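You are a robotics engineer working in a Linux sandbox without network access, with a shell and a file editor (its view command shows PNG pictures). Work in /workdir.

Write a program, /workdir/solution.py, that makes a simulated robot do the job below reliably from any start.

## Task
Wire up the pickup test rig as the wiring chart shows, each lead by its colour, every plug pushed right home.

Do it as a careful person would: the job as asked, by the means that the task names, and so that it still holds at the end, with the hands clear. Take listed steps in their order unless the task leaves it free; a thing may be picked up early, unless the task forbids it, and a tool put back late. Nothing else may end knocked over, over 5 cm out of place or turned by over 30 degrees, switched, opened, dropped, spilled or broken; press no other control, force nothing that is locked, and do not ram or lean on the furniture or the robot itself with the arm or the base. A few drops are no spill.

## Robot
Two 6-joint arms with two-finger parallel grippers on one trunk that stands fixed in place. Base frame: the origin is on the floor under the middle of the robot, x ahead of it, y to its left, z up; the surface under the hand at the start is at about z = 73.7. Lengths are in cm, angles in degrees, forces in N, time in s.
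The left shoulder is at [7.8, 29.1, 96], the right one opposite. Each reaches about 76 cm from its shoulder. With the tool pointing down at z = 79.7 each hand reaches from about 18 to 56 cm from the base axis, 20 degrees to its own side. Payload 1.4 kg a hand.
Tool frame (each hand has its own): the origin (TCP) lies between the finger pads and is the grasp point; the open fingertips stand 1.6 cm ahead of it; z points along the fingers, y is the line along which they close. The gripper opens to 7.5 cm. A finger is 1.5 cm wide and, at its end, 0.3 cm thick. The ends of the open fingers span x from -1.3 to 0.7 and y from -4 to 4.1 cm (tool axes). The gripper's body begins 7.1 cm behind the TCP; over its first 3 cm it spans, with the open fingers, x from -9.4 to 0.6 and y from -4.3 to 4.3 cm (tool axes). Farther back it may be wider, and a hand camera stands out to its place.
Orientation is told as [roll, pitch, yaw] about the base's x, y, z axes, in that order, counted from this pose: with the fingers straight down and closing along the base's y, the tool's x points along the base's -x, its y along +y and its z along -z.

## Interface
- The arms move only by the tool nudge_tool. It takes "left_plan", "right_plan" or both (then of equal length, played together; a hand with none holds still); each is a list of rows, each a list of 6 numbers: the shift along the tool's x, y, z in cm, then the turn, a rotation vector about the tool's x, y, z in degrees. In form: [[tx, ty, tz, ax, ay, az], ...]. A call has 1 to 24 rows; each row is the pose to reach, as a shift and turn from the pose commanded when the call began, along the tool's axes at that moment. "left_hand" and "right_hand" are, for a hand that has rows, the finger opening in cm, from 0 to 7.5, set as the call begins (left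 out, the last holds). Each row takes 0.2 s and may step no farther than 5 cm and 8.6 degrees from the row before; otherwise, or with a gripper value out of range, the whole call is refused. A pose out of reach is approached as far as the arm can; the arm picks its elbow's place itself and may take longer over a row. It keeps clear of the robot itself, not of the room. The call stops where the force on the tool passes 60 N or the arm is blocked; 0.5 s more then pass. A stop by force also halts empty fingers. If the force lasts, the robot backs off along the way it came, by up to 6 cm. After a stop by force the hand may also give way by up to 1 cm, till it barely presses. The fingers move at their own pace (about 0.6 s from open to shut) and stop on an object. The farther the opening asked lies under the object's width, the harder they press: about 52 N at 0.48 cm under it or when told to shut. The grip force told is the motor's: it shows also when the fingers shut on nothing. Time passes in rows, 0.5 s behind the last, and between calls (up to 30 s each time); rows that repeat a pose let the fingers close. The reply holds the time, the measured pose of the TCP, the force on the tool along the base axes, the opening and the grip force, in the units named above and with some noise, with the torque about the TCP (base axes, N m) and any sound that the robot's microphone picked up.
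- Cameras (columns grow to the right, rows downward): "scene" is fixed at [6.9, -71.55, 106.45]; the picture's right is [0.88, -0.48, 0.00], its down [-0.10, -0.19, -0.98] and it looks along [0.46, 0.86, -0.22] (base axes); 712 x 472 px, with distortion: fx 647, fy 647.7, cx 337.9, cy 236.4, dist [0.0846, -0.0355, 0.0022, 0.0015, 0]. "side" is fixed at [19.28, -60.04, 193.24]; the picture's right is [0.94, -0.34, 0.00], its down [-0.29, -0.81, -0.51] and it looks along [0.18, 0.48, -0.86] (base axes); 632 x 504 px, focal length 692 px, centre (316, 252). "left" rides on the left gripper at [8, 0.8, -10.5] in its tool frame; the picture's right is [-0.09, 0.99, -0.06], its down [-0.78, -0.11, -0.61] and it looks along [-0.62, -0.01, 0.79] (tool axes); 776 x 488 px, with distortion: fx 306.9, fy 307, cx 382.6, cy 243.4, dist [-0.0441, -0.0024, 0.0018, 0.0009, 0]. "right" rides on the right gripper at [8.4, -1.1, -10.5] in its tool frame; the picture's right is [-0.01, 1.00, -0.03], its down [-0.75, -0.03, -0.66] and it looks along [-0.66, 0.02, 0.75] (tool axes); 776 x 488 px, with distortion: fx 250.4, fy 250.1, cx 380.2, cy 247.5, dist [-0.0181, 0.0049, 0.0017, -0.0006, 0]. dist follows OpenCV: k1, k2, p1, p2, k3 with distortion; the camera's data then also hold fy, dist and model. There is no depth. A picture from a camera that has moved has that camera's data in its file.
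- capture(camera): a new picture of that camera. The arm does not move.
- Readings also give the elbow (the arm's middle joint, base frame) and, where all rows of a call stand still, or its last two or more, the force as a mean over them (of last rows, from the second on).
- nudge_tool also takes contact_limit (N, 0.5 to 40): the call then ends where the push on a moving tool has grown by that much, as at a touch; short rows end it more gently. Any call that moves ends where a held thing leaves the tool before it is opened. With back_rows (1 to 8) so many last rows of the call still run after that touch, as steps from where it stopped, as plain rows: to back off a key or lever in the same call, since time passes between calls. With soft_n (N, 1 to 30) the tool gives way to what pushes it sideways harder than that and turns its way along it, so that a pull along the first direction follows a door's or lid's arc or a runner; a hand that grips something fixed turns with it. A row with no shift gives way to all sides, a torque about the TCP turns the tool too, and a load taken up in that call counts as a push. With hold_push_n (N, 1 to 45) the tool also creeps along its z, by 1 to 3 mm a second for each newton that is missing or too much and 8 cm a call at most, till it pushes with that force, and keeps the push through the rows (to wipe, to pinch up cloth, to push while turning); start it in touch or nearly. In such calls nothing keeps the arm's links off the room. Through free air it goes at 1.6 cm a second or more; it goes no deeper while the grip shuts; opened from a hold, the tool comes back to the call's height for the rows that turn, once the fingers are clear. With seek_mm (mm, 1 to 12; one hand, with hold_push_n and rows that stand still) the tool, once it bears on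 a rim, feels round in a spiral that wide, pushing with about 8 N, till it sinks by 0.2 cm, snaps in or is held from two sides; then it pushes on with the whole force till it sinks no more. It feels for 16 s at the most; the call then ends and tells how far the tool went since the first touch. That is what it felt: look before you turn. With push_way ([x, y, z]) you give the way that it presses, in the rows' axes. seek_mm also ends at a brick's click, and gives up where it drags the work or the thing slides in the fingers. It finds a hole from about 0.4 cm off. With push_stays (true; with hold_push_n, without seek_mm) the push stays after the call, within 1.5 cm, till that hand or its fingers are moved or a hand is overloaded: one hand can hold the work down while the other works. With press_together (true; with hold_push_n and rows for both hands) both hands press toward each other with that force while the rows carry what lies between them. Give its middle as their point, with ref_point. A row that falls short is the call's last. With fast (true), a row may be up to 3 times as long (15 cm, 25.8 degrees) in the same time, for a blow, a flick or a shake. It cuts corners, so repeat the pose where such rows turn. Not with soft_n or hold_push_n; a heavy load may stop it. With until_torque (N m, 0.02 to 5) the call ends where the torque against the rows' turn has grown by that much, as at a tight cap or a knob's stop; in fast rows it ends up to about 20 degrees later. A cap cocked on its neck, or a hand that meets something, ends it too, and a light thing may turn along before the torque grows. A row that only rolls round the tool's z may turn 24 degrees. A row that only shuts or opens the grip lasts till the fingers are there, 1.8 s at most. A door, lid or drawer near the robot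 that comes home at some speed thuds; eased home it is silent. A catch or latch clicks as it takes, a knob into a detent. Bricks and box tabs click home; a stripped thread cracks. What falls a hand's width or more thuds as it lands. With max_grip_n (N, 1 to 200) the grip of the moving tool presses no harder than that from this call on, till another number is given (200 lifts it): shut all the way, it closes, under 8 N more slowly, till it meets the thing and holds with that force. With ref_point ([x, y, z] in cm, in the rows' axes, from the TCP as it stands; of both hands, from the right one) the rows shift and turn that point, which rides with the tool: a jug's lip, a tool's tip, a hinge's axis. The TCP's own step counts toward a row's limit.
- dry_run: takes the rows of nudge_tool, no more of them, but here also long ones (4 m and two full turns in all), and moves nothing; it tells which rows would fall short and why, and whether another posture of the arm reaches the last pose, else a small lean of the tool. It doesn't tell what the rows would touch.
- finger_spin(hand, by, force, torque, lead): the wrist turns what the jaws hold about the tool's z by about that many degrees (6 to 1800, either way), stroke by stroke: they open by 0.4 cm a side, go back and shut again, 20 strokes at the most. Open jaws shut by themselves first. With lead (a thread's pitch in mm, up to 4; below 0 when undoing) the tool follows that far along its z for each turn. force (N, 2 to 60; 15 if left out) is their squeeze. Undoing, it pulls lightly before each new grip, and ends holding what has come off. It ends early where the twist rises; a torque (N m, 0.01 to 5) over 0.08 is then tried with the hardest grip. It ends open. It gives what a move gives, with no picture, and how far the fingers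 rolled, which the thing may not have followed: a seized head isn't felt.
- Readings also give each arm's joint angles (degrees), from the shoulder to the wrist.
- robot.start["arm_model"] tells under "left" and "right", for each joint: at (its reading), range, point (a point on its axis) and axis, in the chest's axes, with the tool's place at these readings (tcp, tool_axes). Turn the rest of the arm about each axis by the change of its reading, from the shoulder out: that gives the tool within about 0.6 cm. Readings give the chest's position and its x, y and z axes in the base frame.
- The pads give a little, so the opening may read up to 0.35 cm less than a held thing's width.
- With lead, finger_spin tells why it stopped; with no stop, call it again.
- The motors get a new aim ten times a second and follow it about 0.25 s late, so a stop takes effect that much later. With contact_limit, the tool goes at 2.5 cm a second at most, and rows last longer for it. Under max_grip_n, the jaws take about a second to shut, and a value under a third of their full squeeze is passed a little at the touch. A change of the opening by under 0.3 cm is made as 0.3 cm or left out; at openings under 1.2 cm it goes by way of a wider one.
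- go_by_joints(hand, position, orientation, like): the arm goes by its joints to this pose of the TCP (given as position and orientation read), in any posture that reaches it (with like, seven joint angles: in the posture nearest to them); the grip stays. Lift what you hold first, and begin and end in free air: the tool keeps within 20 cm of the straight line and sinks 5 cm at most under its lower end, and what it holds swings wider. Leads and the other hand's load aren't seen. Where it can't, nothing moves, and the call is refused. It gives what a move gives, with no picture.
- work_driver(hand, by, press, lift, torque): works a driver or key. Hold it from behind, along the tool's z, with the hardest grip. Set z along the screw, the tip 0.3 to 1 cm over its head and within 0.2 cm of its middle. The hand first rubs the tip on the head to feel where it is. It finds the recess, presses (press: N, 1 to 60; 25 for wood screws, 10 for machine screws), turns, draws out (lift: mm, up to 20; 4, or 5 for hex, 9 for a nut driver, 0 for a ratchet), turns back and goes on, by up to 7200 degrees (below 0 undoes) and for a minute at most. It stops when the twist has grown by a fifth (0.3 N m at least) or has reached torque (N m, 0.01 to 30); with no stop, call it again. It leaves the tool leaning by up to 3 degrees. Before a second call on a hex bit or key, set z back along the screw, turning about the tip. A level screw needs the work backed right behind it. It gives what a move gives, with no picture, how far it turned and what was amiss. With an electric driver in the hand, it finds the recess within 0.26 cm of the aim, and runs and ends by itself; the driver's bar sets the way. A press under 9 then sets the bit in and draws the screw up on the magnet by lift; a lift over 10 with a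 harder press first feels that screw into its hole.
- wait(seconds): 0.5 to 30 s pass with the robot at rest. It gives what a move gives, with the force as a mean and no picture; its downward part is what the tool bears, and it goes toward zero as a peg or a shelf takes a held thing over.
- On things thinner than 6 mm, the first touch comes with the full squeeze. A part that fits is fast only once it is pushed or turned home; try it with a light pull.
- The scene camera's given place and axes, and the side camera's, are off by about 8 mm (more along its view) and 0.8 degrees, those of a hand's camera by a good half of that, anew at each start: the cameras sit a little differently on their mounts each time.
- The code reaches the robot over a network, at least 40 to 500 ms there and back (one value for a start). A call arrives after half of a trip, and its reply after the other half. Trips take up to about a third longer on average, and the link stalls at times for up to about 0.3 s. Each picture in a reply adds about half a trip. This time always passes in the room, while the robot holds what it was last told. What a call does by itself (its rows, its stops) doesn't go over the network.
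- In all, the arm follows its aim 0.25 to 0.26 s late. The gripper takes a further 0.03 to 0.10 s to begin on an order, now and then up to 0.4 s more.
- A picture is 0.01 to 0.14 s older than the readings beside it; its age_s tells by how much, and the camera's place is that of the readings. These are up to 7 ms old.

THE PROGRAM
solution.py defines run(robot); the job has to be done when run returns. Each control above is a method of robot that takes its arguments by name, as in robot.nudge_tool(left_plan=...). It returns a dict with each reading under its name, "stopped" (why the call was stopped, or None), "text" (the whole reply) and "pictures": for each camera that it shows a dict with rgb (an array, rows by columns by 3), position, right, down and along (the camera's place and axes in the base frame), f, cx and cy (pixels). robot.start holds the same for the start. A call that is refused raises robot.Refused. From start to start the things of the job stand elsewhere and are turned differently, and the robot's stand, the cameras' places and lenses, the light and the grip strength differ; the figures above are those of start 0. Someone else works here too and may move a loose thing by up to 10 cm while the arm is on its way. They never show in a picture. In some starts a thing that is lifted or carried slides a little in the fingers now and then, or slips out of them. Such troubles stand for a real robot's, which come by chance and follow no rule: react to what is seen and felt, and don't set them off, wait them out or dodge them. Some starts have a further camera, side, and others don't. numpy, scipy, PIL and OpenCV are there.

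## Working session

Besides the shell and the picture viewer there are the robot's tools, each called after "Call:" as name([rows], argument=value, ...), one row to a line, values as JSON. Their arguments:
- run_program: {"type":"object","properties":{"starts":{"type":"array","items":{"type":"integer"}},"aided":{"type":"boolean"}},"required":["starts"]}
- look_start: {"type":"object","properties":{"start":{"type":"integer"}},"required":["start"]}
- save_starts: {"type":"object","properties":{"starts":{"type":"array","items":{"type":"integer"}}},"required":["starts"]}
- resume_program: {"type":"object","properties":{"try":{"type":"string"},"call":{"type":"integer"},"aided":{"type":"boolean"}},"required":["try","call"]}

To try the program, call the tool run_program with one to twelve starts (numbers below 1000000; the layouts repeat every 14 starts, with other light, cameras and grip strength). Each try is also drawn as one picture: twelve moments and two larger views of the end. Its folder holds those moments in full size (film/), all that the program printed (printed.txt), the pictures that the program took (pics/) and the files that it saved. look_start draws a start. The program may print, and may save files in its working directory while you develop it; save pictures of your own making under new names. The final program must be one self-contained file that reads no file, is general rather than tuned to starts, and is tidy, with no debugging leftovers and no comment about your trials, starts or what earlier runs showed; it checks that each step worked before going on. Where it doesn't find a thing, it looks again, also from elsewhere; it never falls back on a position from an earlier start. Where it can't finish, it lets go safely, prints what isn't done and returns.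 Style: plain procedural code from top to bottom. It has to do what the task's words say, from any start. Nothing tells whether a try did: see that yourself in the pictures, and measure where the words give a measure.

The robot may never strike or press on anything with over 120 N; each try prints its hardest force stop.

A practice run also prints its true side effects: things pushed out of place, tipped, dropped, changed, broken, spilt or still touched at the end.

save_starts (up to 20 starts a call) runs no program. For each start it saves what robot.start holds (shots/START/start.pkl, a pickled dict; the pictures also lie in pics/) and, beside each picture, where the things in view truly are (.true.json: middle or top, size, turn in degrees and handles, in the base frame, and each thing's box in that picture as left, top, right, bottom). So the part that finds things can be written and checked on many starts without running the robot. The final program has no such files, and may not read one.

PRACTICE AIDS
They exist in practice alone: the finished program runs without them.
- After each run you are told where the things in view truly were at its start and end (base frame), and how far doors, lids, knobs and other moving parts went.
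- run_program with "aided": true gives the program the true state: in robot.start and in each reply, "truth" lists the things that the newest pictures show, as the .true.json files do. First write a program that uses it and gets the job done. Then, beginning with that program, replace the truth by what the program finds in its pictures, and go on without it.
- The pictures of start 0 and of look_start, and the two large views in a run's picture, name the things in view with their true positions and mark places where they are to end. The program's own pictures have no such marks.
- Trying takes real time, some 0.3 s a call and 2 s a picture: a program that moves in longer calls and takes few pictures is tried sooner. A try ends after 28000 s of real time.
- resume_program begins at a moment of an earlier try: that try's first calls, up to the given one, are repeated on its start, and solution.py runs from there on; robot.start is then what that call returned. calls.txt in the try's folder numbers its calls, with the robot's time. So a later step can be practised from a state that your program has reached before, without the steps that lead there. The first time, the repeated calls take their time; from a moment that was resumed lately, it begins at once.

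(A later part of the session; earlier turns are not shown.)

View /workdir/view/a.png

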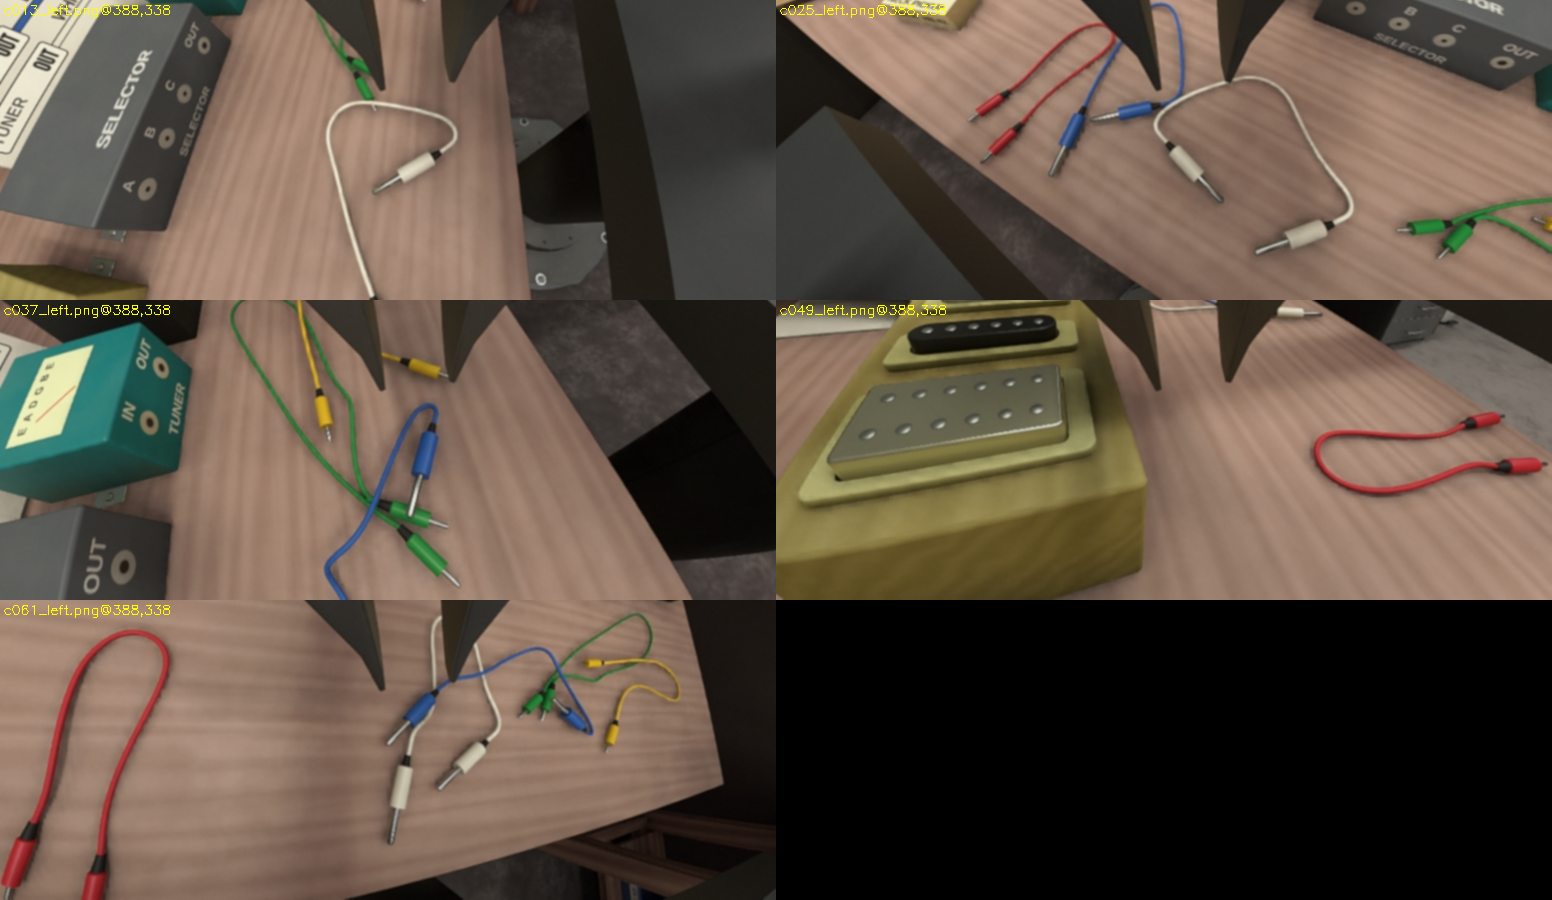

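```bash
cd /workdir && ls -la . exp tools src runs shots | head -120 && cat exp/base.py
```

```text
.:
total 48
drwxr-xr-x 10 agent agent 4096 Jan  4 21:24 .
drwxr-xr-x 22 root  root  4096 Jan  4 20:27 ..
drwxr-xr-x  2 agent agent 4096 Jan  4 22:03 exp
drwxr-xr-x  2 agent agent 4096 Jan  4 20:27 pics
drwxr-xr-x 19 agent agent 4096 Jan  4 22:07 runs
drwxr-xr-x 22 agent agent 4096 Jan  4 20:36 shots
-rw-r--r--  1 agent agent 5125 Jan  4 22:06 solution.py
drwxr-xr-x  2 agent agent 4096 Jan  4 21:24 src
drwxr-xr-x  3 agent agent 4096 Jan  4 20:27 start0
drwxr-xr-x  2 agent agent 4096 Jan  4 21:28 tools
drwxr-xr-x  2 agent agent 4096 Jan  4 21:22 view

exp:
total 32
drwxr-xr-x  2 agent agent 4096 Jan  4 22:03 .
drwxr-xr-x 10 agent agent 4096 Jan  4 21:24 ..
-rw-r--r--  1 agent agent 3371 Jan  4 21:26 ba0.py
-rw-r--r--  1 agent agent 3964 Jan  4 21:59 base.py
-rw-r--r--  1 agent agent 1281 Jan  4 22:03 dith.py
-rw-r--r--  1 agent agent  812 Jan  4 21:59 fric.py
-rw-r--r--  1 agent agent 1359 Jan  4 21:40 play.py
-rw-r--r--  1 agent agent 3509 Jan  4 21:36 sfm.py

runs:
total 76
drwxr-xr-x 19 agent agent 4096 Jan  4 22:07 .
drwxr-xr-x 10 agent agent 4096 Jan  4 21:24 ..
drwxr-xr-x  3 agent agent 4096 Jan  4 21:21 002_start2
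drwxr-xr-x  4 agent agent 4096 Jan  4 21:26 003_start0
drwxr-xr-x  4 agent agent 4096 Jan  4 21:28 004_start0
drwxr-xr-x  4 agent agent 4096 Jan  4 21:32 005_start0
drwxr-xr-x  4 agent agent 4096 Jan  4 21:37 006_start0
drwxr-xr-x  4 agent agent 4096 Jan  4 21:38 006_start1
drwxr-xr-x  4 agent agent 4096 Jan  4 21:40 006_start13
drwxr-xr-x  4 agent agent 4096 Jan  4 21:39 006_start8
drwxr-xr-x  4 agent agent 4096 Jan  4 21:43 007_start0
drwxr-xr-x  4 agent agent 4096 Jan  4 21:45 008_start0
drwxr-xr-x  4 agent agent 4096 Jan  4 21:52 009_start0
drwxr-xr-x  4 agent agent 4096 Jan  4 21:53 010_start0
drwxr-xr-x  4 agent agent 4096 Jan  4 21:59 011_start0
drwxr-xr-x  4 agent agent 4096 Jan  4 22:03 012_start0
drwxr-xr-x  4 agent agent 4096 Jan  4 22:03 012_start1
drwxr-xr-x  4 agent agent 4096 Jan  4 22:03 012_start8
drwxr-xr-x  4 agent agent 4096 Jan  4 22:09 013_start0

shots:
total 88
drwxr-xr-x 22 agent agent 4096 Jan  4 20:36 .
drwxr-xr-x 10 agent agent 4096 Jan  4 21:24 ..
drwxr-xr-x  3 agent agent 4096 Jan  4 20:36 0
drwxr-xr-x  3 agent agent 4096 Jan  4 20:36 1
drwxr-xr-x  3 agent agent 4096 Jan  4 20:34 10
drwxr-xr-x  3 agent agent 4096 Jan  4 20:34 11
drwxr-xr-x  3 agent agent 4096 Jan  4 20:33 12
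drwxr-xr-x  3 agent agent 4096 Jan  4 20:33 13
drwxr-xr-x  3 agent agent 4096 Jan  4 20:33 14
drwxr-xr-x  3 agent agent 4096 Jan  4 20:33 15
drwxr-xr-x  3 agent agent 4096 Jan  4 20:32 16
drwxr-xr-x  3 agent agent 4096 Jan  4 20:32 17
drwxr-xr-x  3 agent agent 4096 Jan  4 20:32 18
drwxr-xr-x  3 agent agent 4096 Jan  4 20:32 19
drwxr-xr-x  3 agent agent 4096 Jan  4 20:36 2
drwxr-xr-x  3 agent agent 4096 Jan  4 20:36 3
drwxr-xr-x  3 agent agent 4096 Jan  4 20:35 4
drwxr-xr-x  3 agent agent 4096 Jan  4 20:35 5
drwxr-xr-x  3 agent agent 4096 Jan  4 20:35 6
drwxr-xr-x  3 agent agent 4096 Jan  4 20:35 7
drwxr-xr-x  3 agent agent 4096 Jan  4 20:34 8
drwxr-xr-x  3 agent agent 4096 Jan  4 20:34 9

src:
total 8
drwxr-xr-x  2 agent agent 4096 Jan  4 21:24 .
drwxr-xr-x 10 agent agent 4096 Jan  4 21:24 ..

tools:
total 20
drwxr-xr-x  2 agent agent 4096 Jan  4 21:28 .
drwxr-xr-x 10 agent agent 4096 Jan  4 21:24 ..
-rw-r--r--  1 agent agent  491 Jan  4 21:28 crop.py
-rw-r--r--  1 agent agent  226 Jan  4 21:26 m180.py
-rw-r--r--  1 agent agent  854 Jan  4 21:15 mont.py
import time, pickle
import numpy as np, cv2
from scipy.spatial.transform import Rotation as Rot
R0=np.diag([-1.,1,-1])
J=[0,1,3,4,5,6]
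def pose(R,p):
    T=np.eye(4);T[:3,:3]=R;T[:3,3]=p;return T
def rv(v): return cv2.Rodrigues(np.asarray(v,float))[0]
def lg(R): return Rot.from_matrix(R).as_rotvec()
def tool(p,yaw=0,pitch=0,roll=0):
    return pose(Rot.from_euler('ZXY',[yaw,roll,-pitch],degrees=True).as_matrix()@R0,p)
def read_pose(r,h):
    return pose(Rot.from_euler('xyz',r[h+'_orientation'],degrees=True).as_matrix()@R0,r[h+'_position'])
def arm(start,h):
    m=start['arm_model'][h]; c=np.array(start['chest position'])
    ax=np.array(m['axis'])[J]; ax/=np.linalg.norm(ax,axis=1)[:,None]
    u,_,vt=np.linalg.svd(np.array(m['tool_axes']).T)
    return dict(at=np.radians(m['at'])[J],lim=np.radians(m['range'])[J],pt=np.array(m['point'])[J]+c,ax=ax,T=pose(u@vt,np.array(m['tcp'])+c))
def fk(a,q):
    R=np.eye(3);p=np.zeros(3);A=[];P=[]
    for i in range(6):
        A.append(R@a['ax'][i]);P.append(R@a['pt'][i]+p)
        R=R@rv(a['ax'][i]*(q[i]-a['at'][i]));p=P[-1]-R@a['pt'][i]
    T=pose(R,p)@a['T'];A=np.array(A);P=np.array(P)
    return T,np.vstack([np.cross(A,T[:3,3]-P).T,A.T]),P
def ik(a,T,q):
    q=np.array(q,float);W=np.array([1,1,1,20,20,20.])
    for _ in range(60):
        C,Jc,_=fk(a,q);e=np.r_[T[:3,3]-C[:3,3],lg(T[:3,:3]@C[:3,:3].T)]*W
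        if np.abs(e).max()<1e-3: return q
        Jw=Jc*W[:,None];d=np.linalg.solve(Jw.T@Jw+.05*np.eye(6),Jw.T@e);q+=d*min(1,.4/np.abs(d).max())
    return None
def joints(r,h): return np.radians(r[h+'_joint angles'])[J]
S={}
LOG=[]
def init(robot):
    S['robot']=robot;S['r']=robot.start
    for h in('left','right'):
        S[h]=read_pose(robot.start,h)
        if 'arm_model' in robot.start: S['arm'+h]=arm(robot.start,h)
    LOG.append(dict(tag='start',r=strip(robot.start)))
def strip(r):
    r=dict(r);r['pictures']={c:{k:v for k,v in p.items() if k!='rgb'} for c,p in r.get('pictures',{}).items()};return r
def go(h,T,hold=0,step=3.,turn=7.,tag='',quiet=False,**kw):
    C=S[h];D=np.linalg.inv(C)@T;w=lg(D[:3,:3])
    n=int(max(1,np.ceil(np.linalg.norm(D[:3,3])/step),np.ceil(np.degrees(np.linalg.norm(w))/turn)))
    Ts=[C@pose(rv(w*k/n),D[:3,3]*k/n) for k in range(1,n+1)]+[T]*hold
    if 'grip' in kw: kw[h+'_hand']=kw.pop('grip')
    while Ts:
        part,Ts=Ts[:24],Ts[24:];rows=[]
        for X in part:
            D=np.linalg.inv(S[h])@X;rows.append([float(v) for v in np.r_[D[:3,3],np.degrees(lg(D[:3,:3]))]])
        t=time.time();r=S['robot'].nudge_tool(**{h+'_plan':rows},**kw);S[h]=part[-1].copy();S['r']=r
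        LOG.append(dict(tag=tag,h=h,cmd=S[h].copy(),r=strip(r),kw=kw))
        M=read_pose(r,h)
        if not quiet: print(tag,h,'t',r['time_s'],'cmd',S[h][:3,3].round(2),'err',(M[:3,3]-S[h][:3,3]).round(2),np.degrees(lg(M[:3,:3]@S[h][:3,:3].T)).round(1),'F',r[h+'_force'],'w',r[h+'_gripper_width'],r['stopped'],list(r.get('pictures',{})),'%.1fs'%(time.time()-t))
        if r['stopped']: print(r['text']);break
    return r
def cap(c,tag=''):
    t=time.time();r=S['robot'].capture(camera=c);LOG.append(dict(tag=tag,cap=c,r=strip(r)));S['r']=r
    cv2.imwrite(f'c{len(LOG)-1:03d}_{c}.png',r['pictures'][c]['rgb'][...,::-1])
    return r
def save(): pickle.dump(LOG,open('log.pkl','wb'))
def plugs(r,col): return [(t['centre'],t['yaw'],t['tilt']) for t in r.get('truth',[]) if t['name']==col+' jack plug']
def at(p,yaw,pitch,g,roll=0):
    T=tool(p,yaw,pitch,roll);T[:3,3]-=T[:3,:3]@np.array(g);return T
KP=np.array([80,80,80,10,10,10.])
def pushed(h,T,F):
    a=S['arm'+h];q=ik(a,T,a['at']);Jc=fk(a,q)[1]
    return fk(a,q+Jc[:3].T@np.asarray(F)/100/KP)[0]
def rows(h,Ts,tag='',**kw):
    R=[]
    for X in Ts:
        D=np.linalg.inv(S[h])@X;R.append([float(v) for v in np.r_[D[:3,3],np.degrees(lg(D[:3,:3]))]])
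    r=S['robot'].nudge_tool(**{h+'_plan':R},**kw);S[h]=Ts[-1].copy();S['r']=r
    LOG.append(dict(tag=tag,h=h,cmd=S[h].copy(),r=strip(r),kw=kw));return r
```

```bash
cd /workdir && cat tools/*.py && cat exp/ba0.py | head -80 && cat solution.py | tail -90
```

```text
import sys,cv2
sys.path.insert(0,'/workdir/tools')
from mont import mont
# crop.py cols w h zoom files (upright crops around the fingertips)
cols,w,h,z=int(sys.argv[1]),int(sys.argv[2]),int(sys.argv[3]),float(sys.argv[4]);fs=sys.argv[5:]
ims=[]
for f in fs:
    c=(390,285)
    if '@' in f: f,c=f.split('@');c=tuple(map(int,c.split(',')))
    ims.append(cv2.getRectSubPix(cv2.imread(f)[::-1,::-1].copy(),(w,h),c))
mont(ims,'/workdir/view/a.png',cols,int(w*z),int(h*z),[f[-22:] for f in fs])
import sys,cv2
sys.path.insert(0,'/workdir/tools')
from mont import mont
fs=sys.argv[5:]
mont([cv2.imread(f)[::-1,::-1].copy() for f in fs],sys.argv[1],int(sys.argv[2]),int(sys.argv[3]),int(sys.argv[4]),[f[-30:] for f in fs])
import sys, cv2, numpy as np
def mont(files, out, cols=2, w=776, h=488, labels=None):
    ims=[]
    for i,f in enumerate(files):
        im=cv2.imread(f) if isinstance(f,str) else f
        if im is None: im=np.zeros((h,w,3),np.uint8)
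        s=min(w/im.shape[1],h/im.shape[0]); im=cv2.resize(im,None,fx=s,fy=s,interpolation=cv2.INTER_AREA if s<1 else cv2.INTER_CUBIC)
        c=np.zeros((h,w,3),np.uint8); c[:im.shape[0],:im.shape[1]]=im[:h,:w]
        cv2.putText(c,labels[i] if labels else (f[-34:] if isinstance(f,str) else str(i)),(3,14),0,0.45,(0,255,255),1)
        ims.append(c)
    while len(ims)%cols: ims.append(np.zeros((h,w,3),np.uint8))
    cv2.imwrite(out,np.vstack([np.hstack(ims[i:i+cols]) for i in range(0,len(ims),cols)]))
if __name__=='__main__':
    mont(sys.argv[5:],sys.argv[1],int(sys.argv[2]),int(sys.argv[3]),int(sys.argv[4]))
exec(open('exp/base.py').read())
from scipy.optimize import least_squares
L=pickle.load(open('runs/003_start0/log.pkl','rb'))
N='BRIDGE MIDDLE NECK A B C SOUT IN TOUT INPUT PHONES'.split()
obs={2:((0,0),dict(BRIDGE=(248,234),MIDDLE=(289,227),NECK=(331,220),A=(411,205),SOUT=(508,187),IN=(569,177),TOUT=(599,172),INPUT=(655,162),PHONES=(694,156),y2=(602,256),y1=(662,315),w1=(409,388),w2=(374,376),b1=(306,380),b2=(265,434),g1=(556,298),g2=(539,307))),
9:((776,0),dict(BRIDGE=(1085,301),MIDDLE=(1158,290),NECK=(1228,278),A=(1357,256),B=(1404,248),C=(1447,240),SOUT=(1496,231))),
11:((0,488),dict(BRIDGE=(186,797),MIDDLE=(260,787),A=(468,757),C=(565,742),SOUT=(620,733),IN=(704,720),TOUT=(744,714))),
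13:((776,488),dict(BRIDGE=(849,802),MIDDLE=(917,794),NECK=(988,785),A=(1128,767),B=(1180,760),C=(1231,753),IN=(1387,731),TOUT=(1433,724),INPUT=(1510,712),y2=(1514,848))),
49:((0,976),dict(A=(514,1216),B=(536,1232),C=(567,1254),SOUT=(628,1299),g1=(356,1345),g2=(356,1319))),
54:((776,976),dict(MIDDLE=(821,1236),NECK=(885,1237),A=(1009,1240),C=(1106,1242),SOUT=(1166,1243),IN=(1267,1245),TOUT=(1319,1246),INPUT=(1417,1247),PHONES=(1491,1248),y2=(1322,1405))),
56:((0,1464),dict(NECK=(16,1712),A=(142,1715),B=(189,1716),C=(237,1717),IN=(394,1720),INPUT=(544,1723),PHONES=(617,1724),y2=(377,1866))),
58:((776,1464),dict(A=(836,1712),B=(881,1713),C=(927,1714),SOUT=(983,1715),TOUT=(1130,1717),PHONES=(1299,1718),y2=(1001,1851)))}
def project(c,P):
    x,y=P[...,0]/P[...,2],P[...,1]/P[...,2];k1,k2,p1,p2,_=c['dist'];r=x*x+y*y;d=1+k1*r+k2*r*r
    return np.stack([c['f']*(x*d+2*p1*x*y+p2*(r+2*x*x))+c['cx'],c['fy']*(y*d+p1*(r+2*y*y)+2*p2*x*y)+c['cy']],-1)
def body(c,d,off): return np.array([c[0]-off*np.cos(np.radians(d)),c[1]-off*np.sin(np.radians(d)),c[2]])
K=dict(y2=body([43.2,-10.6,74.23],99,.25),y1=body([33.5,-13.1,74.23],145,.25),w1=body([28,18.2,74.38],151,.9),w2=body([30.1,21.9,74.38],150,.9),b1=body([30.6,29.5,74.38],138,.9),b2=body([25.2,32.5,74.38],197,.9),g1=body([37.1,-1.6,74.23],154,.25),g2=body([36.6,1.2,74.23],129,.25))
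V=[]
for i,(o,d) in obs.items():
    h=L[i]['cap'];c=L[i]['r']['pictures'][h];g=cv2.imread(f'runs/003_start0/c{i:03d}_{h}.png',0).astype(float);pts={}
    for n,(u,v) in d.items():
        u,v=775-(u-o[0]),487-(v-o[1])
        if n in N:
            for _ in range(5):
                p=cv2.getRectSubPix(g.astype(np.float32),(9,9),(u,v));w=np.maximum(np.percentile(p,60)-p,0);yy,xx=np.mgrid[-4:5,-4:5];w*=xx*xx+yy*yy<=(9 if i==2 else 17);u+=(w*xx).sum()/w.sum();v+=(w*yy).sum()/w.sum()
        pts[n]=np.array([u,v])
    V.append((i,h,c,pose(np.array([c['right'],c['down'],c['along']]).T,c['position']),pts))
def res(x):
    P=dict(zip(N,x[:33].reshape(-1,3)));out=[]
    for k,(i,h,c,T,pts) in enumerate(V):
        d=x[33+6*k:39+6*k];R=rv(d[3:])@T[:3,:3];p=T[:3,3]+d[:3]
        for n,u in pts.items(): out.append((project(c,((P[n] if n in P else K[n])-p)@R)-u)*(3 if n in P else .7))
        out.append(d/[2,2,2,.1,.1,.1])
    return np.concatenate(out)
x=np.r_[np.array([[55,30-6*k,77.5] for k in range(11)]).ravel(),np.zeros(6*len(V))]
s=least_squares(res,x,loss='soft_l1');print(np.abs(s.fun).max(),s.fun.std())
P=s.x[:33].reshape(-1,3)
for k,n in enumerate(N): print(n,P[k].round(2),np.linalg.norm(P[k]-P[k-1]).round(2))
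for k,v in enumerate(V): d=s.x[33+6*k:39+6*k];print(v[0],v[1],d[:3].round(2),np.degrees(d[3:]).round(1))
J=[0,1,3,4,5,6]
def pose(R,p):
    T=np.eye(4);T[:3,:3]=R;T[:3,3]=p;return T
def rv(v): return cv2.Rodrigues(np.asarray(v,float))[0]
def lg(R): return Rot.from_matrix(R).as_rotvec()
def tool(p,yaw=0,pitch=0,roll=0):
    return pose(Rot.from_euler('ZXY',[yaw,roll,-pitch],degrees=True).as_matrix()@R0,p)
def read_pose(r,h):
    return pose(Rot.from_euler('xyz',r[h+'_orientation'],degrees=True).as_matrix()@R0,r[h+'_position'])
def arm(start,h):
    m=start['arm_model'][h]; c=np.array(start['chest position'])
    ax=np.array(m['axis'])[J]; ax/=np.linalg.norm(ax,axis=1)[:,None]
    u,_,vt=np.linalg.svd(np.array(m['tool_axes']).T)
    return dict(at=np.radians(m['at'])[J],lim=np.radians(m['range'])[J],pt=np.array(m['point'])[J]+c,ax=ax,T=pose(u@vt,np.array(m['tcp'])+c))
def fk(a,q):
    R=np.eye(3);p=np.zeros(3);A=[];P=[]
    for i in range(6):
        A.append(R@a['ax'][i]);P.append(R@a['pt'][i]+p)
        R=R@rv(a['ax'][i]*(q[i]-a['at'][i]));p=P[-1]-R@a['pt'][i]
    T=pose(R,p)@a['T'];A=np.array(A);P=np.array(P)
    return T,np.vstack([np.cross(A,T[:3,3]-P).T,A.T]),P
def ik(a,T,q):
    q=np.array(q,float);W=np.array([1,1,1,20,20,20.])
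    for _ in range(60):
        C,Jc,_=fk(a,q);e=np.r_[T[:3,3]-C[:3,3],lg(T[:3,:3]@C[:3,:3].T)]*W
        if np.abs(e).max()<1e-3: return q
        Jw=Jc*W[:,None];d=np.linalg.solve(Jw.T@Jw+.05*np.eye(6),Jw.T@e);q+=d*min(1,.4/np.abs(d).max())
    return None
def joints(r,h): return np.radians(r[h+'_joint angles'])[J]
S={}
LOG=[]
def init(robot):
    S['robot']=robot;S['r']=robot.start
    for h in('left','right'):
        S[h]=read_pose(robot.start,h)
        if 'arm_model' in robot.start: S['arm'+h]=arm(robot.start,h)
    LOG.append(dict(tag='start',r=strip(robot.start)))
def strip(r):
    r=dict(r);r['pictures']={c:{k:v for k,v in p.items() if k!='rgb'} for c,p in r.get('pictures',{}).items()};return r
def go(h,T,hold=0,step=3.,turn=7.,tag='',quiet=False,**kw):
    C=S[h];D=np.linalg.inv(C)@T;w=lg(D[:3,:3])
    n=int(max(1,np.ceil(np.linalg.norm(D[:3,3])/step),np.ceil(np.degrees(np.linalg.norm(w))/turn)))
    Ts=[C@pose(rv(w*k/n),D[:3,3]*k/n) for k in range(1,n+1)]+[T]*hold
    if 'grip' in kw: kw[h+'_hand']=kw.pop('grip')
    while Ts:
        part,Ts=Ts[:24],Ts[24:];rows=[]
        for X in part:
            D=np.linalg.inv(S[h])@X;rows.append([float(v) for v in np.r_[D[:3,3],np.degrees(lg(D[:3,:3]))]])
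        t=time.time();r=S['robot'].nudge_tool(**{h+'_plan':rows},**kw);S[h]=part[-1].copy();S['r']=r
        LOG.append(dict(tag=tag,h=h,cmd=S[h].copy(),r=strip(r),kw=kw))
        M=read_pose(r,h)
        if not quiet: print(tag,h,'t',r['time_s'],'cmd',S[h][:3,3].round(2),'err',(M[:3,3]-S[h][:3,3]).round(2),np.degrees(lg(M[:3,:3]@S[h][:3,:3].T)).round(1),'F',r[h+'_force'],'w',r[h+'_gripper_width'],r['stopped'],list(r.get('pictures',{})),'%.1fs'%(time.time()-t))
        if r['stopped']: print(r['text']);break
    return r
def cap(c,tag=''):
    t=time.time();r=S['robot'].capture(camera=c);LOG.append(dict(tag=tag,cap=c,r=strip(r)));S['r']=r
    cv2.imwrite(f'c{len(LOG)-1:03d}_{c}.png',r['pictures'][c]['rgb'][...,::-1])
    return r
def save(): pickle.dump(LOG,open('log.pkl','wb'))
def plugs(r,col): return [(t['centre'],t['yaw'],t['tilt']) for t in r.get('truth',[]) if t['name']==col+' jack plug']
def at(p,yaw,pitch,g,roll=0):
    T=tool(p,yaw,pitch,roll);T[:3,3]-=T[:3,:3]@np.array(g);return T
KP=np.array([80,80,80,10,10,10.])
def pushed(h,T,F):
    a=S['arm'+h];q=ik(a,T,a['at']);Jc=fk(a,q)[1]
    return fk(a,q+Jc[:3].T@np.asarray(F)/100/KP)[0]
def rows(h,Ts,tag='',**kw):
    R=[]
    for X in Ts:
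        D=np.linalg.inv(S[h])@X;R.append([float(v) for v in np.r_[D[:3,3],np.degrees(lg(D[:3,:3]))]])
    r=S['robot'].nudge_tool(**{h+'_plan':R},**kw);S[h]=Ts[-1].copy();S['r']=r
    LOG.append(dict(tag=tag,h=h,cmd=S[h].copy(),r=strip(r),kw=kw));return r
def run(robot):
    init(robot);np.set_printoptions(suppress=True)
    try:
        g=[0,0,1.1];h='left';go('right',tool([28,-35,98]),quiet=True)
        def turn(col,p,d,p2,yaws,th,via=None):
            off=.9 if col in('white','blue') else .25
            b=np.array([p[0]-off*np.cos(np.radians(d)),p[1]-off*np.sin(np.radians(d))-.4]);y=d-180
            q=dict(quiet=True)
            go(h,at([*b,82],y,th,g),grip=2.8,**q);go(h,at([*b,75],y,th,g),**q);go(h,at([*b,73.3],y,th,g),**q);r=go(h,S[h],grip=0,hold=3,**q);w=r[h+'_gripper_width']
            go(h,at([*b,78],y,th,g),**q)
            go(h,at([*(via or p2),78],yaws,th,g),**q);go(h,at([*p2,76],yaws,th,g),**q);r=go(h,at([*p2,73.6],yaws,th,g),**q);a=plugs(r,col)
            go(h,S[h],grip=3,hold=2,**q);r=go(h,at([*p2,82],yaws,th,g),**q);r=go(h,at([*p2,92],yaws/2,-10,g),**q);cap(h);print(col,w,a,'->',plugs(r,col))
        turn('white',(28,18.2),150,(30,8),-150,0)
        turn('white',(30.1,21.9),150,(30,22),80,0)
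        turn('blue',(25.2,32.5),197,(38,-8),-130,0,via=(38,-14))
        turn('red',(23,42.3),169,(28,44),-85,0)
        turn('red',(21.1,37.9),181,(32,25),85,-10)
    finally: save()
```

View /workdir/start0/pics/000_side.png

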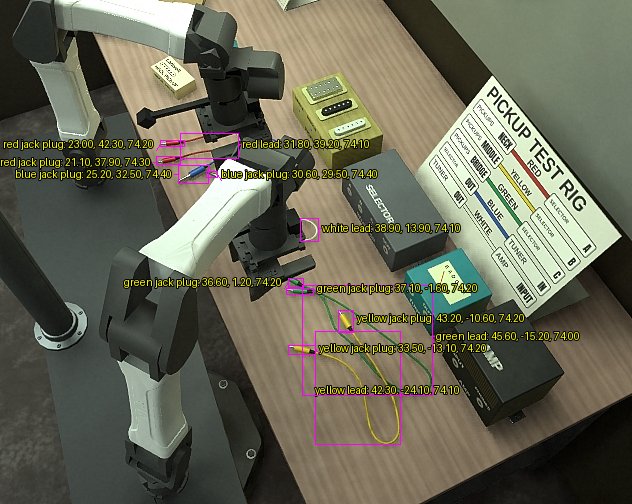

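```bash
cd /workdir && python3 -c "
import pickle,json
s=pickle.load(open('shots/0/start.pkl','rb'))
for k,v in s.items():
    if k not in('pictures',): print(k,':',v)
for c,p in s['pictures'].items(): print(c,{k:v for k,v in p.items() if k!='rgb'})
"; ls shots/0 shots/0/pics; cat shots/0/pics/*left.true.json | head -c 3500; ls runs/006_start0 | head -100 | tr '\n' ' '
```

```text
stopped : None
text : time_s: 0.0
left_position: [28.46, 17.26, 98.53]
left_orientation: [0.1, 0.6, -0.1]
left_force: [-0.4, 0.0, -0.4]
left_torque: [0.04, 0.04, 0.0]
left_gripper_width: 7.49
left_gripper_force: 0.0
left_joint angles: [25.3, 5.9, 0.0, 97.2, 77.4, 89.8, 25.2]
left_elbow: [10.3, 28.0, 122.28]
right_position: [26.12, -7.63, 98.67]
right_orientation: [0.3, 0.1, 0.3]
right_force: [-0.7, -0.4, -0.4]
right_torque: [-0.01, -0.01, 0.02]
right_gripper_width: 7.49
right_gripper_force: 0.1
right_joint angles: [42.2, 13.0, 0.0, 88.6, 78.3, 89.7, 42.0]
right_elbow: [11.9, -24.72, 121.7]
chest position: [-0.01, 0.01, 95.98]
chest axes: [[1.0, 0.0004, 0.0], [-0.0004, 1.0, 0.0], [0.0, 0.0, 1.0]]
time_s : 0.0
left_position : [28.46, 17.26, 98.53]
left_orientation : [0.1, 0.6, -0.1]
left_force : [-0.4, 0.0, -0.4]
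left_torque : [0.04, 0.04, 0.0]
left_gripper_width : 7.49
left_gripper_force : 0.0
left_joint angles : [25.3, 5.9, 0.0, 97.2, 77.4, 89.8, 25.2]
left_elbow : [10.3, 28.0, 122.28]
right_position : [26.12, -7.63, 98.67]
right_orientation : [0.3, 0.1, 0.3]
right_force : [-0.7, -0.4, -0.4]
right_torque : [-0.01, -0.01, 0.02]
right_gripper_width : 7.49
right_gripper_force : 0.1
right_joint angles : [42.2, 13.0, 0.0, 88.6, 78.3, 89.7, 42.0]
right_elbow : [11.9, -24.72, 121.7]
chest position : [-0.01, 0.01, 95.98]
chest axes : [[1.0, 0.0004, 0.0], [-0.0004, 1.0, 0.0], [0.0, 0.0, 1.0]]
arm_model : {'left': {'at': [25.32, 5.94, 0.0, 97.24, 77.35, 89.81, 25.24], 'range': [[-148.0, 173.0], [-88.0, 118.0], [0.0, 0.0], [2.0, 175.0], [-88.0, 88.0], [2.0, 178.0], [-118.0, 118.0]], 'point': [[6.0, 30.0, -4.09], [7.81, 29.14, 0.0], [7.81, 29.14, 0.0], [10.28, 27.97, 26.26], [33.08, 17.19, 26.51], [36.59, 15.53, 19.07], [32.98, 17.22, 15.58]], 'axis': [[0.0, 0.0, -1.0], [0.4277, 0.9039, 0.0], [0.0, 0.0, 0.0], [0.4277, 0.9039, 0.0], [0.4277, 0.9039, 0.0], [0.9039, -0.4277, -0.0094], [0.0099, -0.001, 1.0]], 'slides': [False, False, False, False, False, False, False], 'tcp': [28.45, 17.24, 2.53], 'tool_axes': [[-1.0, 0.0013, 0.0099], [0.0013, 1.0, 0.001], [-0.0099, 0.001, -1.0]]}, 'right': {'at': [42.24, 12.98, 0.0, 88.59, 78.28, 89.7, 42.0], 'range': [[-148.0, 173.0], [-88.0, 118.0], [0.0, 0.0], [2.0, 175.0], [-88.0, 88.0], [2.0, 178.0], [-118.0, 118.0]], 'point': [[6.0, -30.0, -4.09], [7.48, -28.65, 0.0], [7.48, -28.65, 0.0], [11.87, -24.67, 25.73], [30.53, -7.72, 26.69], [33.47, -5.06, 19.3], [30.54, -7.69, 15.76]], 'axis': [[0.0, 0.0, 1.0], [-0.6723, 0.7403, 0.0], [0.0, 0.0, 0.0], [-0.6723, 0.7403, 0.0], [-0.6723, 0.7403, 0.0], [-0.7403, -0.6723, -0.0025], [-0.0017, 0.0056, -1.0]], 'slides':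 [False, False, False, False, False, False, False], 'tcp': [26.12, -7.64, 2.67], 'tool_axes': [[-1.0, -0.0043, 0.0017], [-0.0043, 1.0, 0.0056], [-0.0017, 0.0056, -1.0]]}}
scene {'position': array([  6.9 , -71.55, 106.45]), 'right': array([ 0.8797, -0.4755,  0.    ]), 'down': array([-0.104 , -0.1925, -0.9758]), 'along': array([ 0.464 ,  0.8584, -0.2188]), 'f': 647.0, 'cx': 337.9, 'cy': 236.4, 'fy': 647.7, 'dist': array([ 0.0846, -0.0355,  0.0022,  0.0015,  0.    ]), 'model': 'radial', 'age_s': 0.09}
right {'position': array([ 17.79,  -9.01, 109.08]), 'right': array([0.0073, 0.9992, 0.038 ]), 'down': array([ 0.7527, -0.0304,  0.6576]), 'along': array([ 0.6583,  0.0239, -0.7524]), 'f': 250.4, 'cx': 380.2, 'cy': 247.5, 'fy': 250.1, 'dist': array([-0.0181,  0.0049,  0.0017, -0.0006,  0.    ]), 'model': 'radial', 'age_s': 0.114}
left {'position': array([ 20.46,  17.92, 109.06]), 'right': array([0.0984, 0.9933, 0.0609]), 'down': array([ 0.7894, -0.1152,  0.603 ]), 'along': array([ 0.6059, -0.0112, -0.7954]), 'f': 306.9, 'cx': 382.6, 'cy': 243.4, 'fy': 307.0, 'dist': array([-0.0441, -0.0024,  0.0018,  0.0009,  0.    ]), 'model': 'radial', 'age_s': 0.096}
side {'position': array([ 19.28, -60.04, 193.24]), 'right': array([ 0.939 , -0.3439,  0.    ]), 'down': array([-0.295 , -0.8053, -0.5143]), 'along': array([ 0.1769,  0.4829, -0.8576]), 'f': 692.4, 'cx': 316.0, 'cy': 252.0, 'age_s': 0.106}
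shots/0:
pics
start.pkl

shots/0/pics:
000_left.json
000_left.png
000_left.true.json
000_right.json
000_right.png
000_right.true.json
000_scene.json
000_scene.png
000_scene.true.json
000_side.json
000_side.png
000_side.true.json
{"time_s": 0.0, "things": [{"name": "red lead", "centre": [31.8, 39.2, 74.1], "corners": [[37.7, 37.1, 74.0], [37.9, 40.1, 73.9], [25.3, 41.9, 74.2], [23.5, 37.9, 74.2]], "top_z": 74.6, "box": [521, 20, 605, 160]}, {"name": "red jack plug", "centre": [21.1, 37.9, 74.3], "size": [1.1, 1.1, 5.2], "yaw": 91.0, "tilt": 93, "foot_top_z": [73.4, 75.2], "box": [558, -40, 588, 23]}, {"name": "red jack plug", "centre": [23.0, 42.3, 74.2], "size": [1.1, 1.1, 5.2], "yaw": 79.0, "tilt": 90, "foot_top_z": [73.4, 75.0], "box": [591, -23, 631, 43]}, {"name": "yellow lead", "centre": [42.3, -24.1, 74.1], "corners": [[41.0, -34.1, 73.9], [44.3, -33.2, 73.9], [43.5, -12.9, 74.2], [35.5, -14.5, 74.2]], "top_z": 74.4, "box": [15, 188, 159, 259]}, {"name": "yellow jack plug", "centre": [33.5, -13.1, 74.2], "size": [1.1, 1.1, 5.2], "yaw": 55.0, "tilt": 90, "foot_top_z": [73.5, 75.0], "box": [109, 153, 121, 189]}, {"name": "yellow jack plug", "centre": [43.2, -10.6, 74.2], "size": [1.1, 1.1, 5.2], "yaw": 9.0, "tilt": 90, "foot_top_z": [73.5, 75.0], "box": [157, 225, 192, 238]}, {"name": "green lead", "centre": [45.6, -15.2, 74.0], "corners": [[50.2, -28.2, 74.0], [53.4, -26.8, 73.9], [38.0, -0.7, 74.2], [38.0, -0.7, 74.2]], "top_z": 74.3, "box": [91, 192, 229, 292]}, {"name": "green jack plug", "centre": [37.1, -1.6, 74.2], "size": [1.1, 1.1, 5.2], "yaw": -116.0, "tilt": 90, "foot_top_z": [73.6, 74.9], "box": [214, 167, 225, 203]}, {"name": "green jack plug", "centre": [36.6, 1.2, 74.2], "size": [1.1, 1.1, 5.2], "yaw": 39.0, "tilt": 90, "foot_top_z": [73.6, 74.9], "box":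 [226, 165, 252, 193]}, {"name": "blue lead", "centre": [38.1, 32.4, 74.5], "corners": [[34.3, 26.3, 74.2], [43.9, 32.5, 75.3], [43.5, 36.1, 74.2], [28.5, 33.5, 74.4]], "top_z": 75.4, "box": [441, 79, 521, 208]}, {"name": "blue jack plug", "centre": [30.6, 29.5, 74.4], "size": [1.4, 1.4, 7.4], "yaw": 48.0, "tilt": 90, "foot_top_z": [73.6, 75.2], "box": [449, 72, 504, 131]}, {"name": "blue jack plug", "centre": [25.2, 32.5, 74.4], "size": [1.4, 1.4, 7.4], "yaw": 107.0, "tilt": 90, "foot_top_z": [73.4, 75.4], "box": [502, 0, 521, 82]}, {"name": "white lead", "centre": [38.9, 13.9, 74.1], "corners": [[43.3, 8.8, 73.9], [45.2, 11.6, 73.9], [33.1, 20.1, 74.4], [31.0, 16.5, 74.4]], "top_z": 74.5, "box": [311, 121, 392, 225]}, {"name": "white jack plug", "centre": [28.0, 18.2, 74.4], "size": [1.4, 1.4, 7.4], "yaw": 61.0, "tilt": 90, "foot_top_z": [73.4, 75.3], "box": [354, 50, 387, 122]}, {"name": "white jack plug", "centre": [30.1, 21.9, 74.4], "size": [1.4, 1.4, 7.4], "yaw": 60.0, "tilt": 90, "foot_top_z": [73.4, 75.4], "box": [389, 69, 425, 136]}]}c003_left.png c005_left.png c007_left.png c009_left.png c011_left.png c013_left.png c015_left.png c017_left.png c019_left.png c021_left.png c023_left.png c025_left.png c027_left.png c029_left.png c031_left.png c033_left.png c035_left.png c037_left.png c039_left.png c041_left.png c043_left.png c045_left.png c047_left.png c049_left.png c051_left.png c053_left.png c055_left.png c057_left.png c059_left.png c061_left.png c063_left.png c065_left.png c067_left.png c069_left.png c071_left.png c073_left.png c075_left.png c077_left.png c079_left.png c081_left.png c083_left.png c085_left.png c087_left.png c089_left.png c091_left.png c093_left.png c095_left.png c097_left.png c099_left.png c101_left.png c103_left.png c105_left.png c107_left.png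 c109_left.png c111_left.png c113_left.png c115_left.png c117_left.png c119_left.png c121_left.png c123_left.png c125_left.png c127_left.png c129_left.png c131_left.png c133_left.png c135_left.png c137_left.png c139_left.png c141_left.png c143_left.png calls.txt film film.png log.pkl pics printed.txt sfm.pkl solution.py 
```

```bash
cd /workdir && ls runs/003_start0 runs/004_start0 runs/005_start0 runs/008_start0 runs/010_start0 | tr '\n' ' '; python3 tools/m180.py view/a.png 2 776 488 $(ls runs/005_start0/c*left.png | head -8)
```

```text
runs/003_start0: c002_left.png c004_left.png c006_left.png c009_left.png c011_left.png c013_left.png c015_left.png c049_right.png c050_left.png c054_right.png c056_right.png c058_right.png calls.txt film film.png log.pkl pics printed.txt solution.py  runs/004_start0: c002_right.png c004_right.png c011_right.png c013_right.png c015_right.png c017_right.png c020_left.png c023_right.png c024_left.png calls.txt film film.png log.pkl pics printed.txt solution.py  runs/005_start0: c007_right.png c008_left.png calls.txt film film.png log.pkl pics printed.txt solution.py  runs/008_start0: c006_right.png c008_right.png c011_right.png c016_right.png calls.txt film film.png log.pkl pics printed.txt solution.py  runs/010_start0: c003_left.png c011_right.png c012_left.png c016_right.png c017_left.png c020_right.png c021_left.png calls.txt film film.png log.pkl pics printed.txt solution.py 
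```

View /workdir/view/a.png

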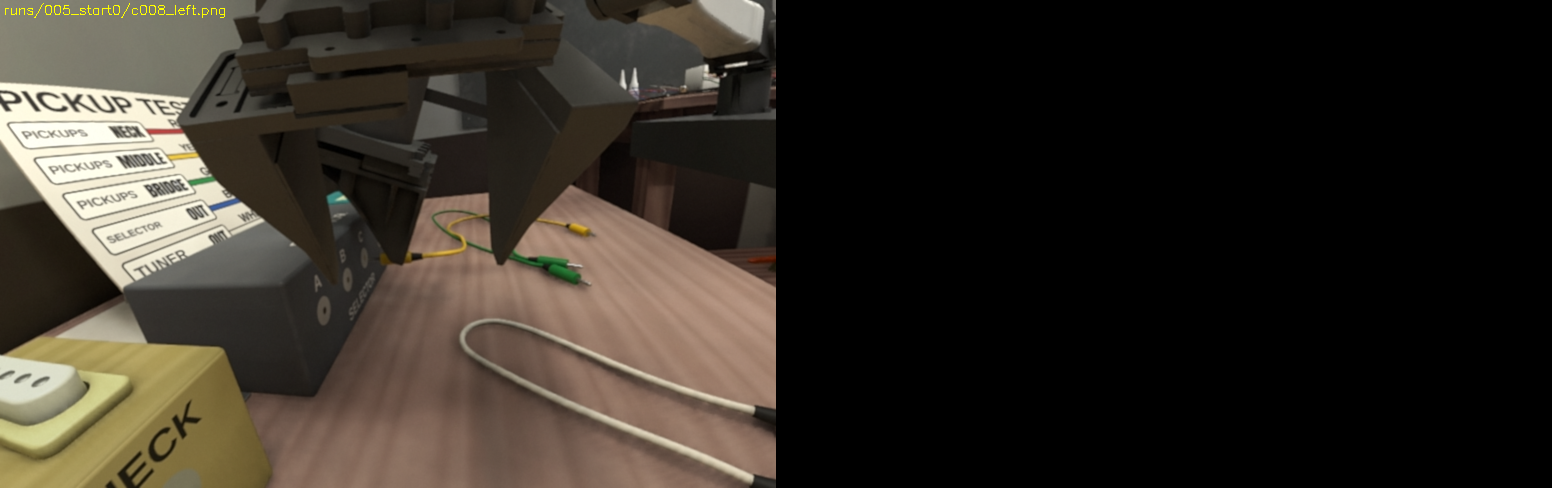

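```bash
cd /workdir && python3 tools/m180.py view/a.png 2 776 488 runs/004_start0/c002_right.png runs/004_start0/c004_right.png runs/004_start0/c011_right.png runs/004_start0/c015_right.png runs/004_start0/c017_right.png runs/008_start0/c011_right.png runs/010_start0/c011_right.png runs/010_start0/c020_right.png
```

```text
(no output)
```

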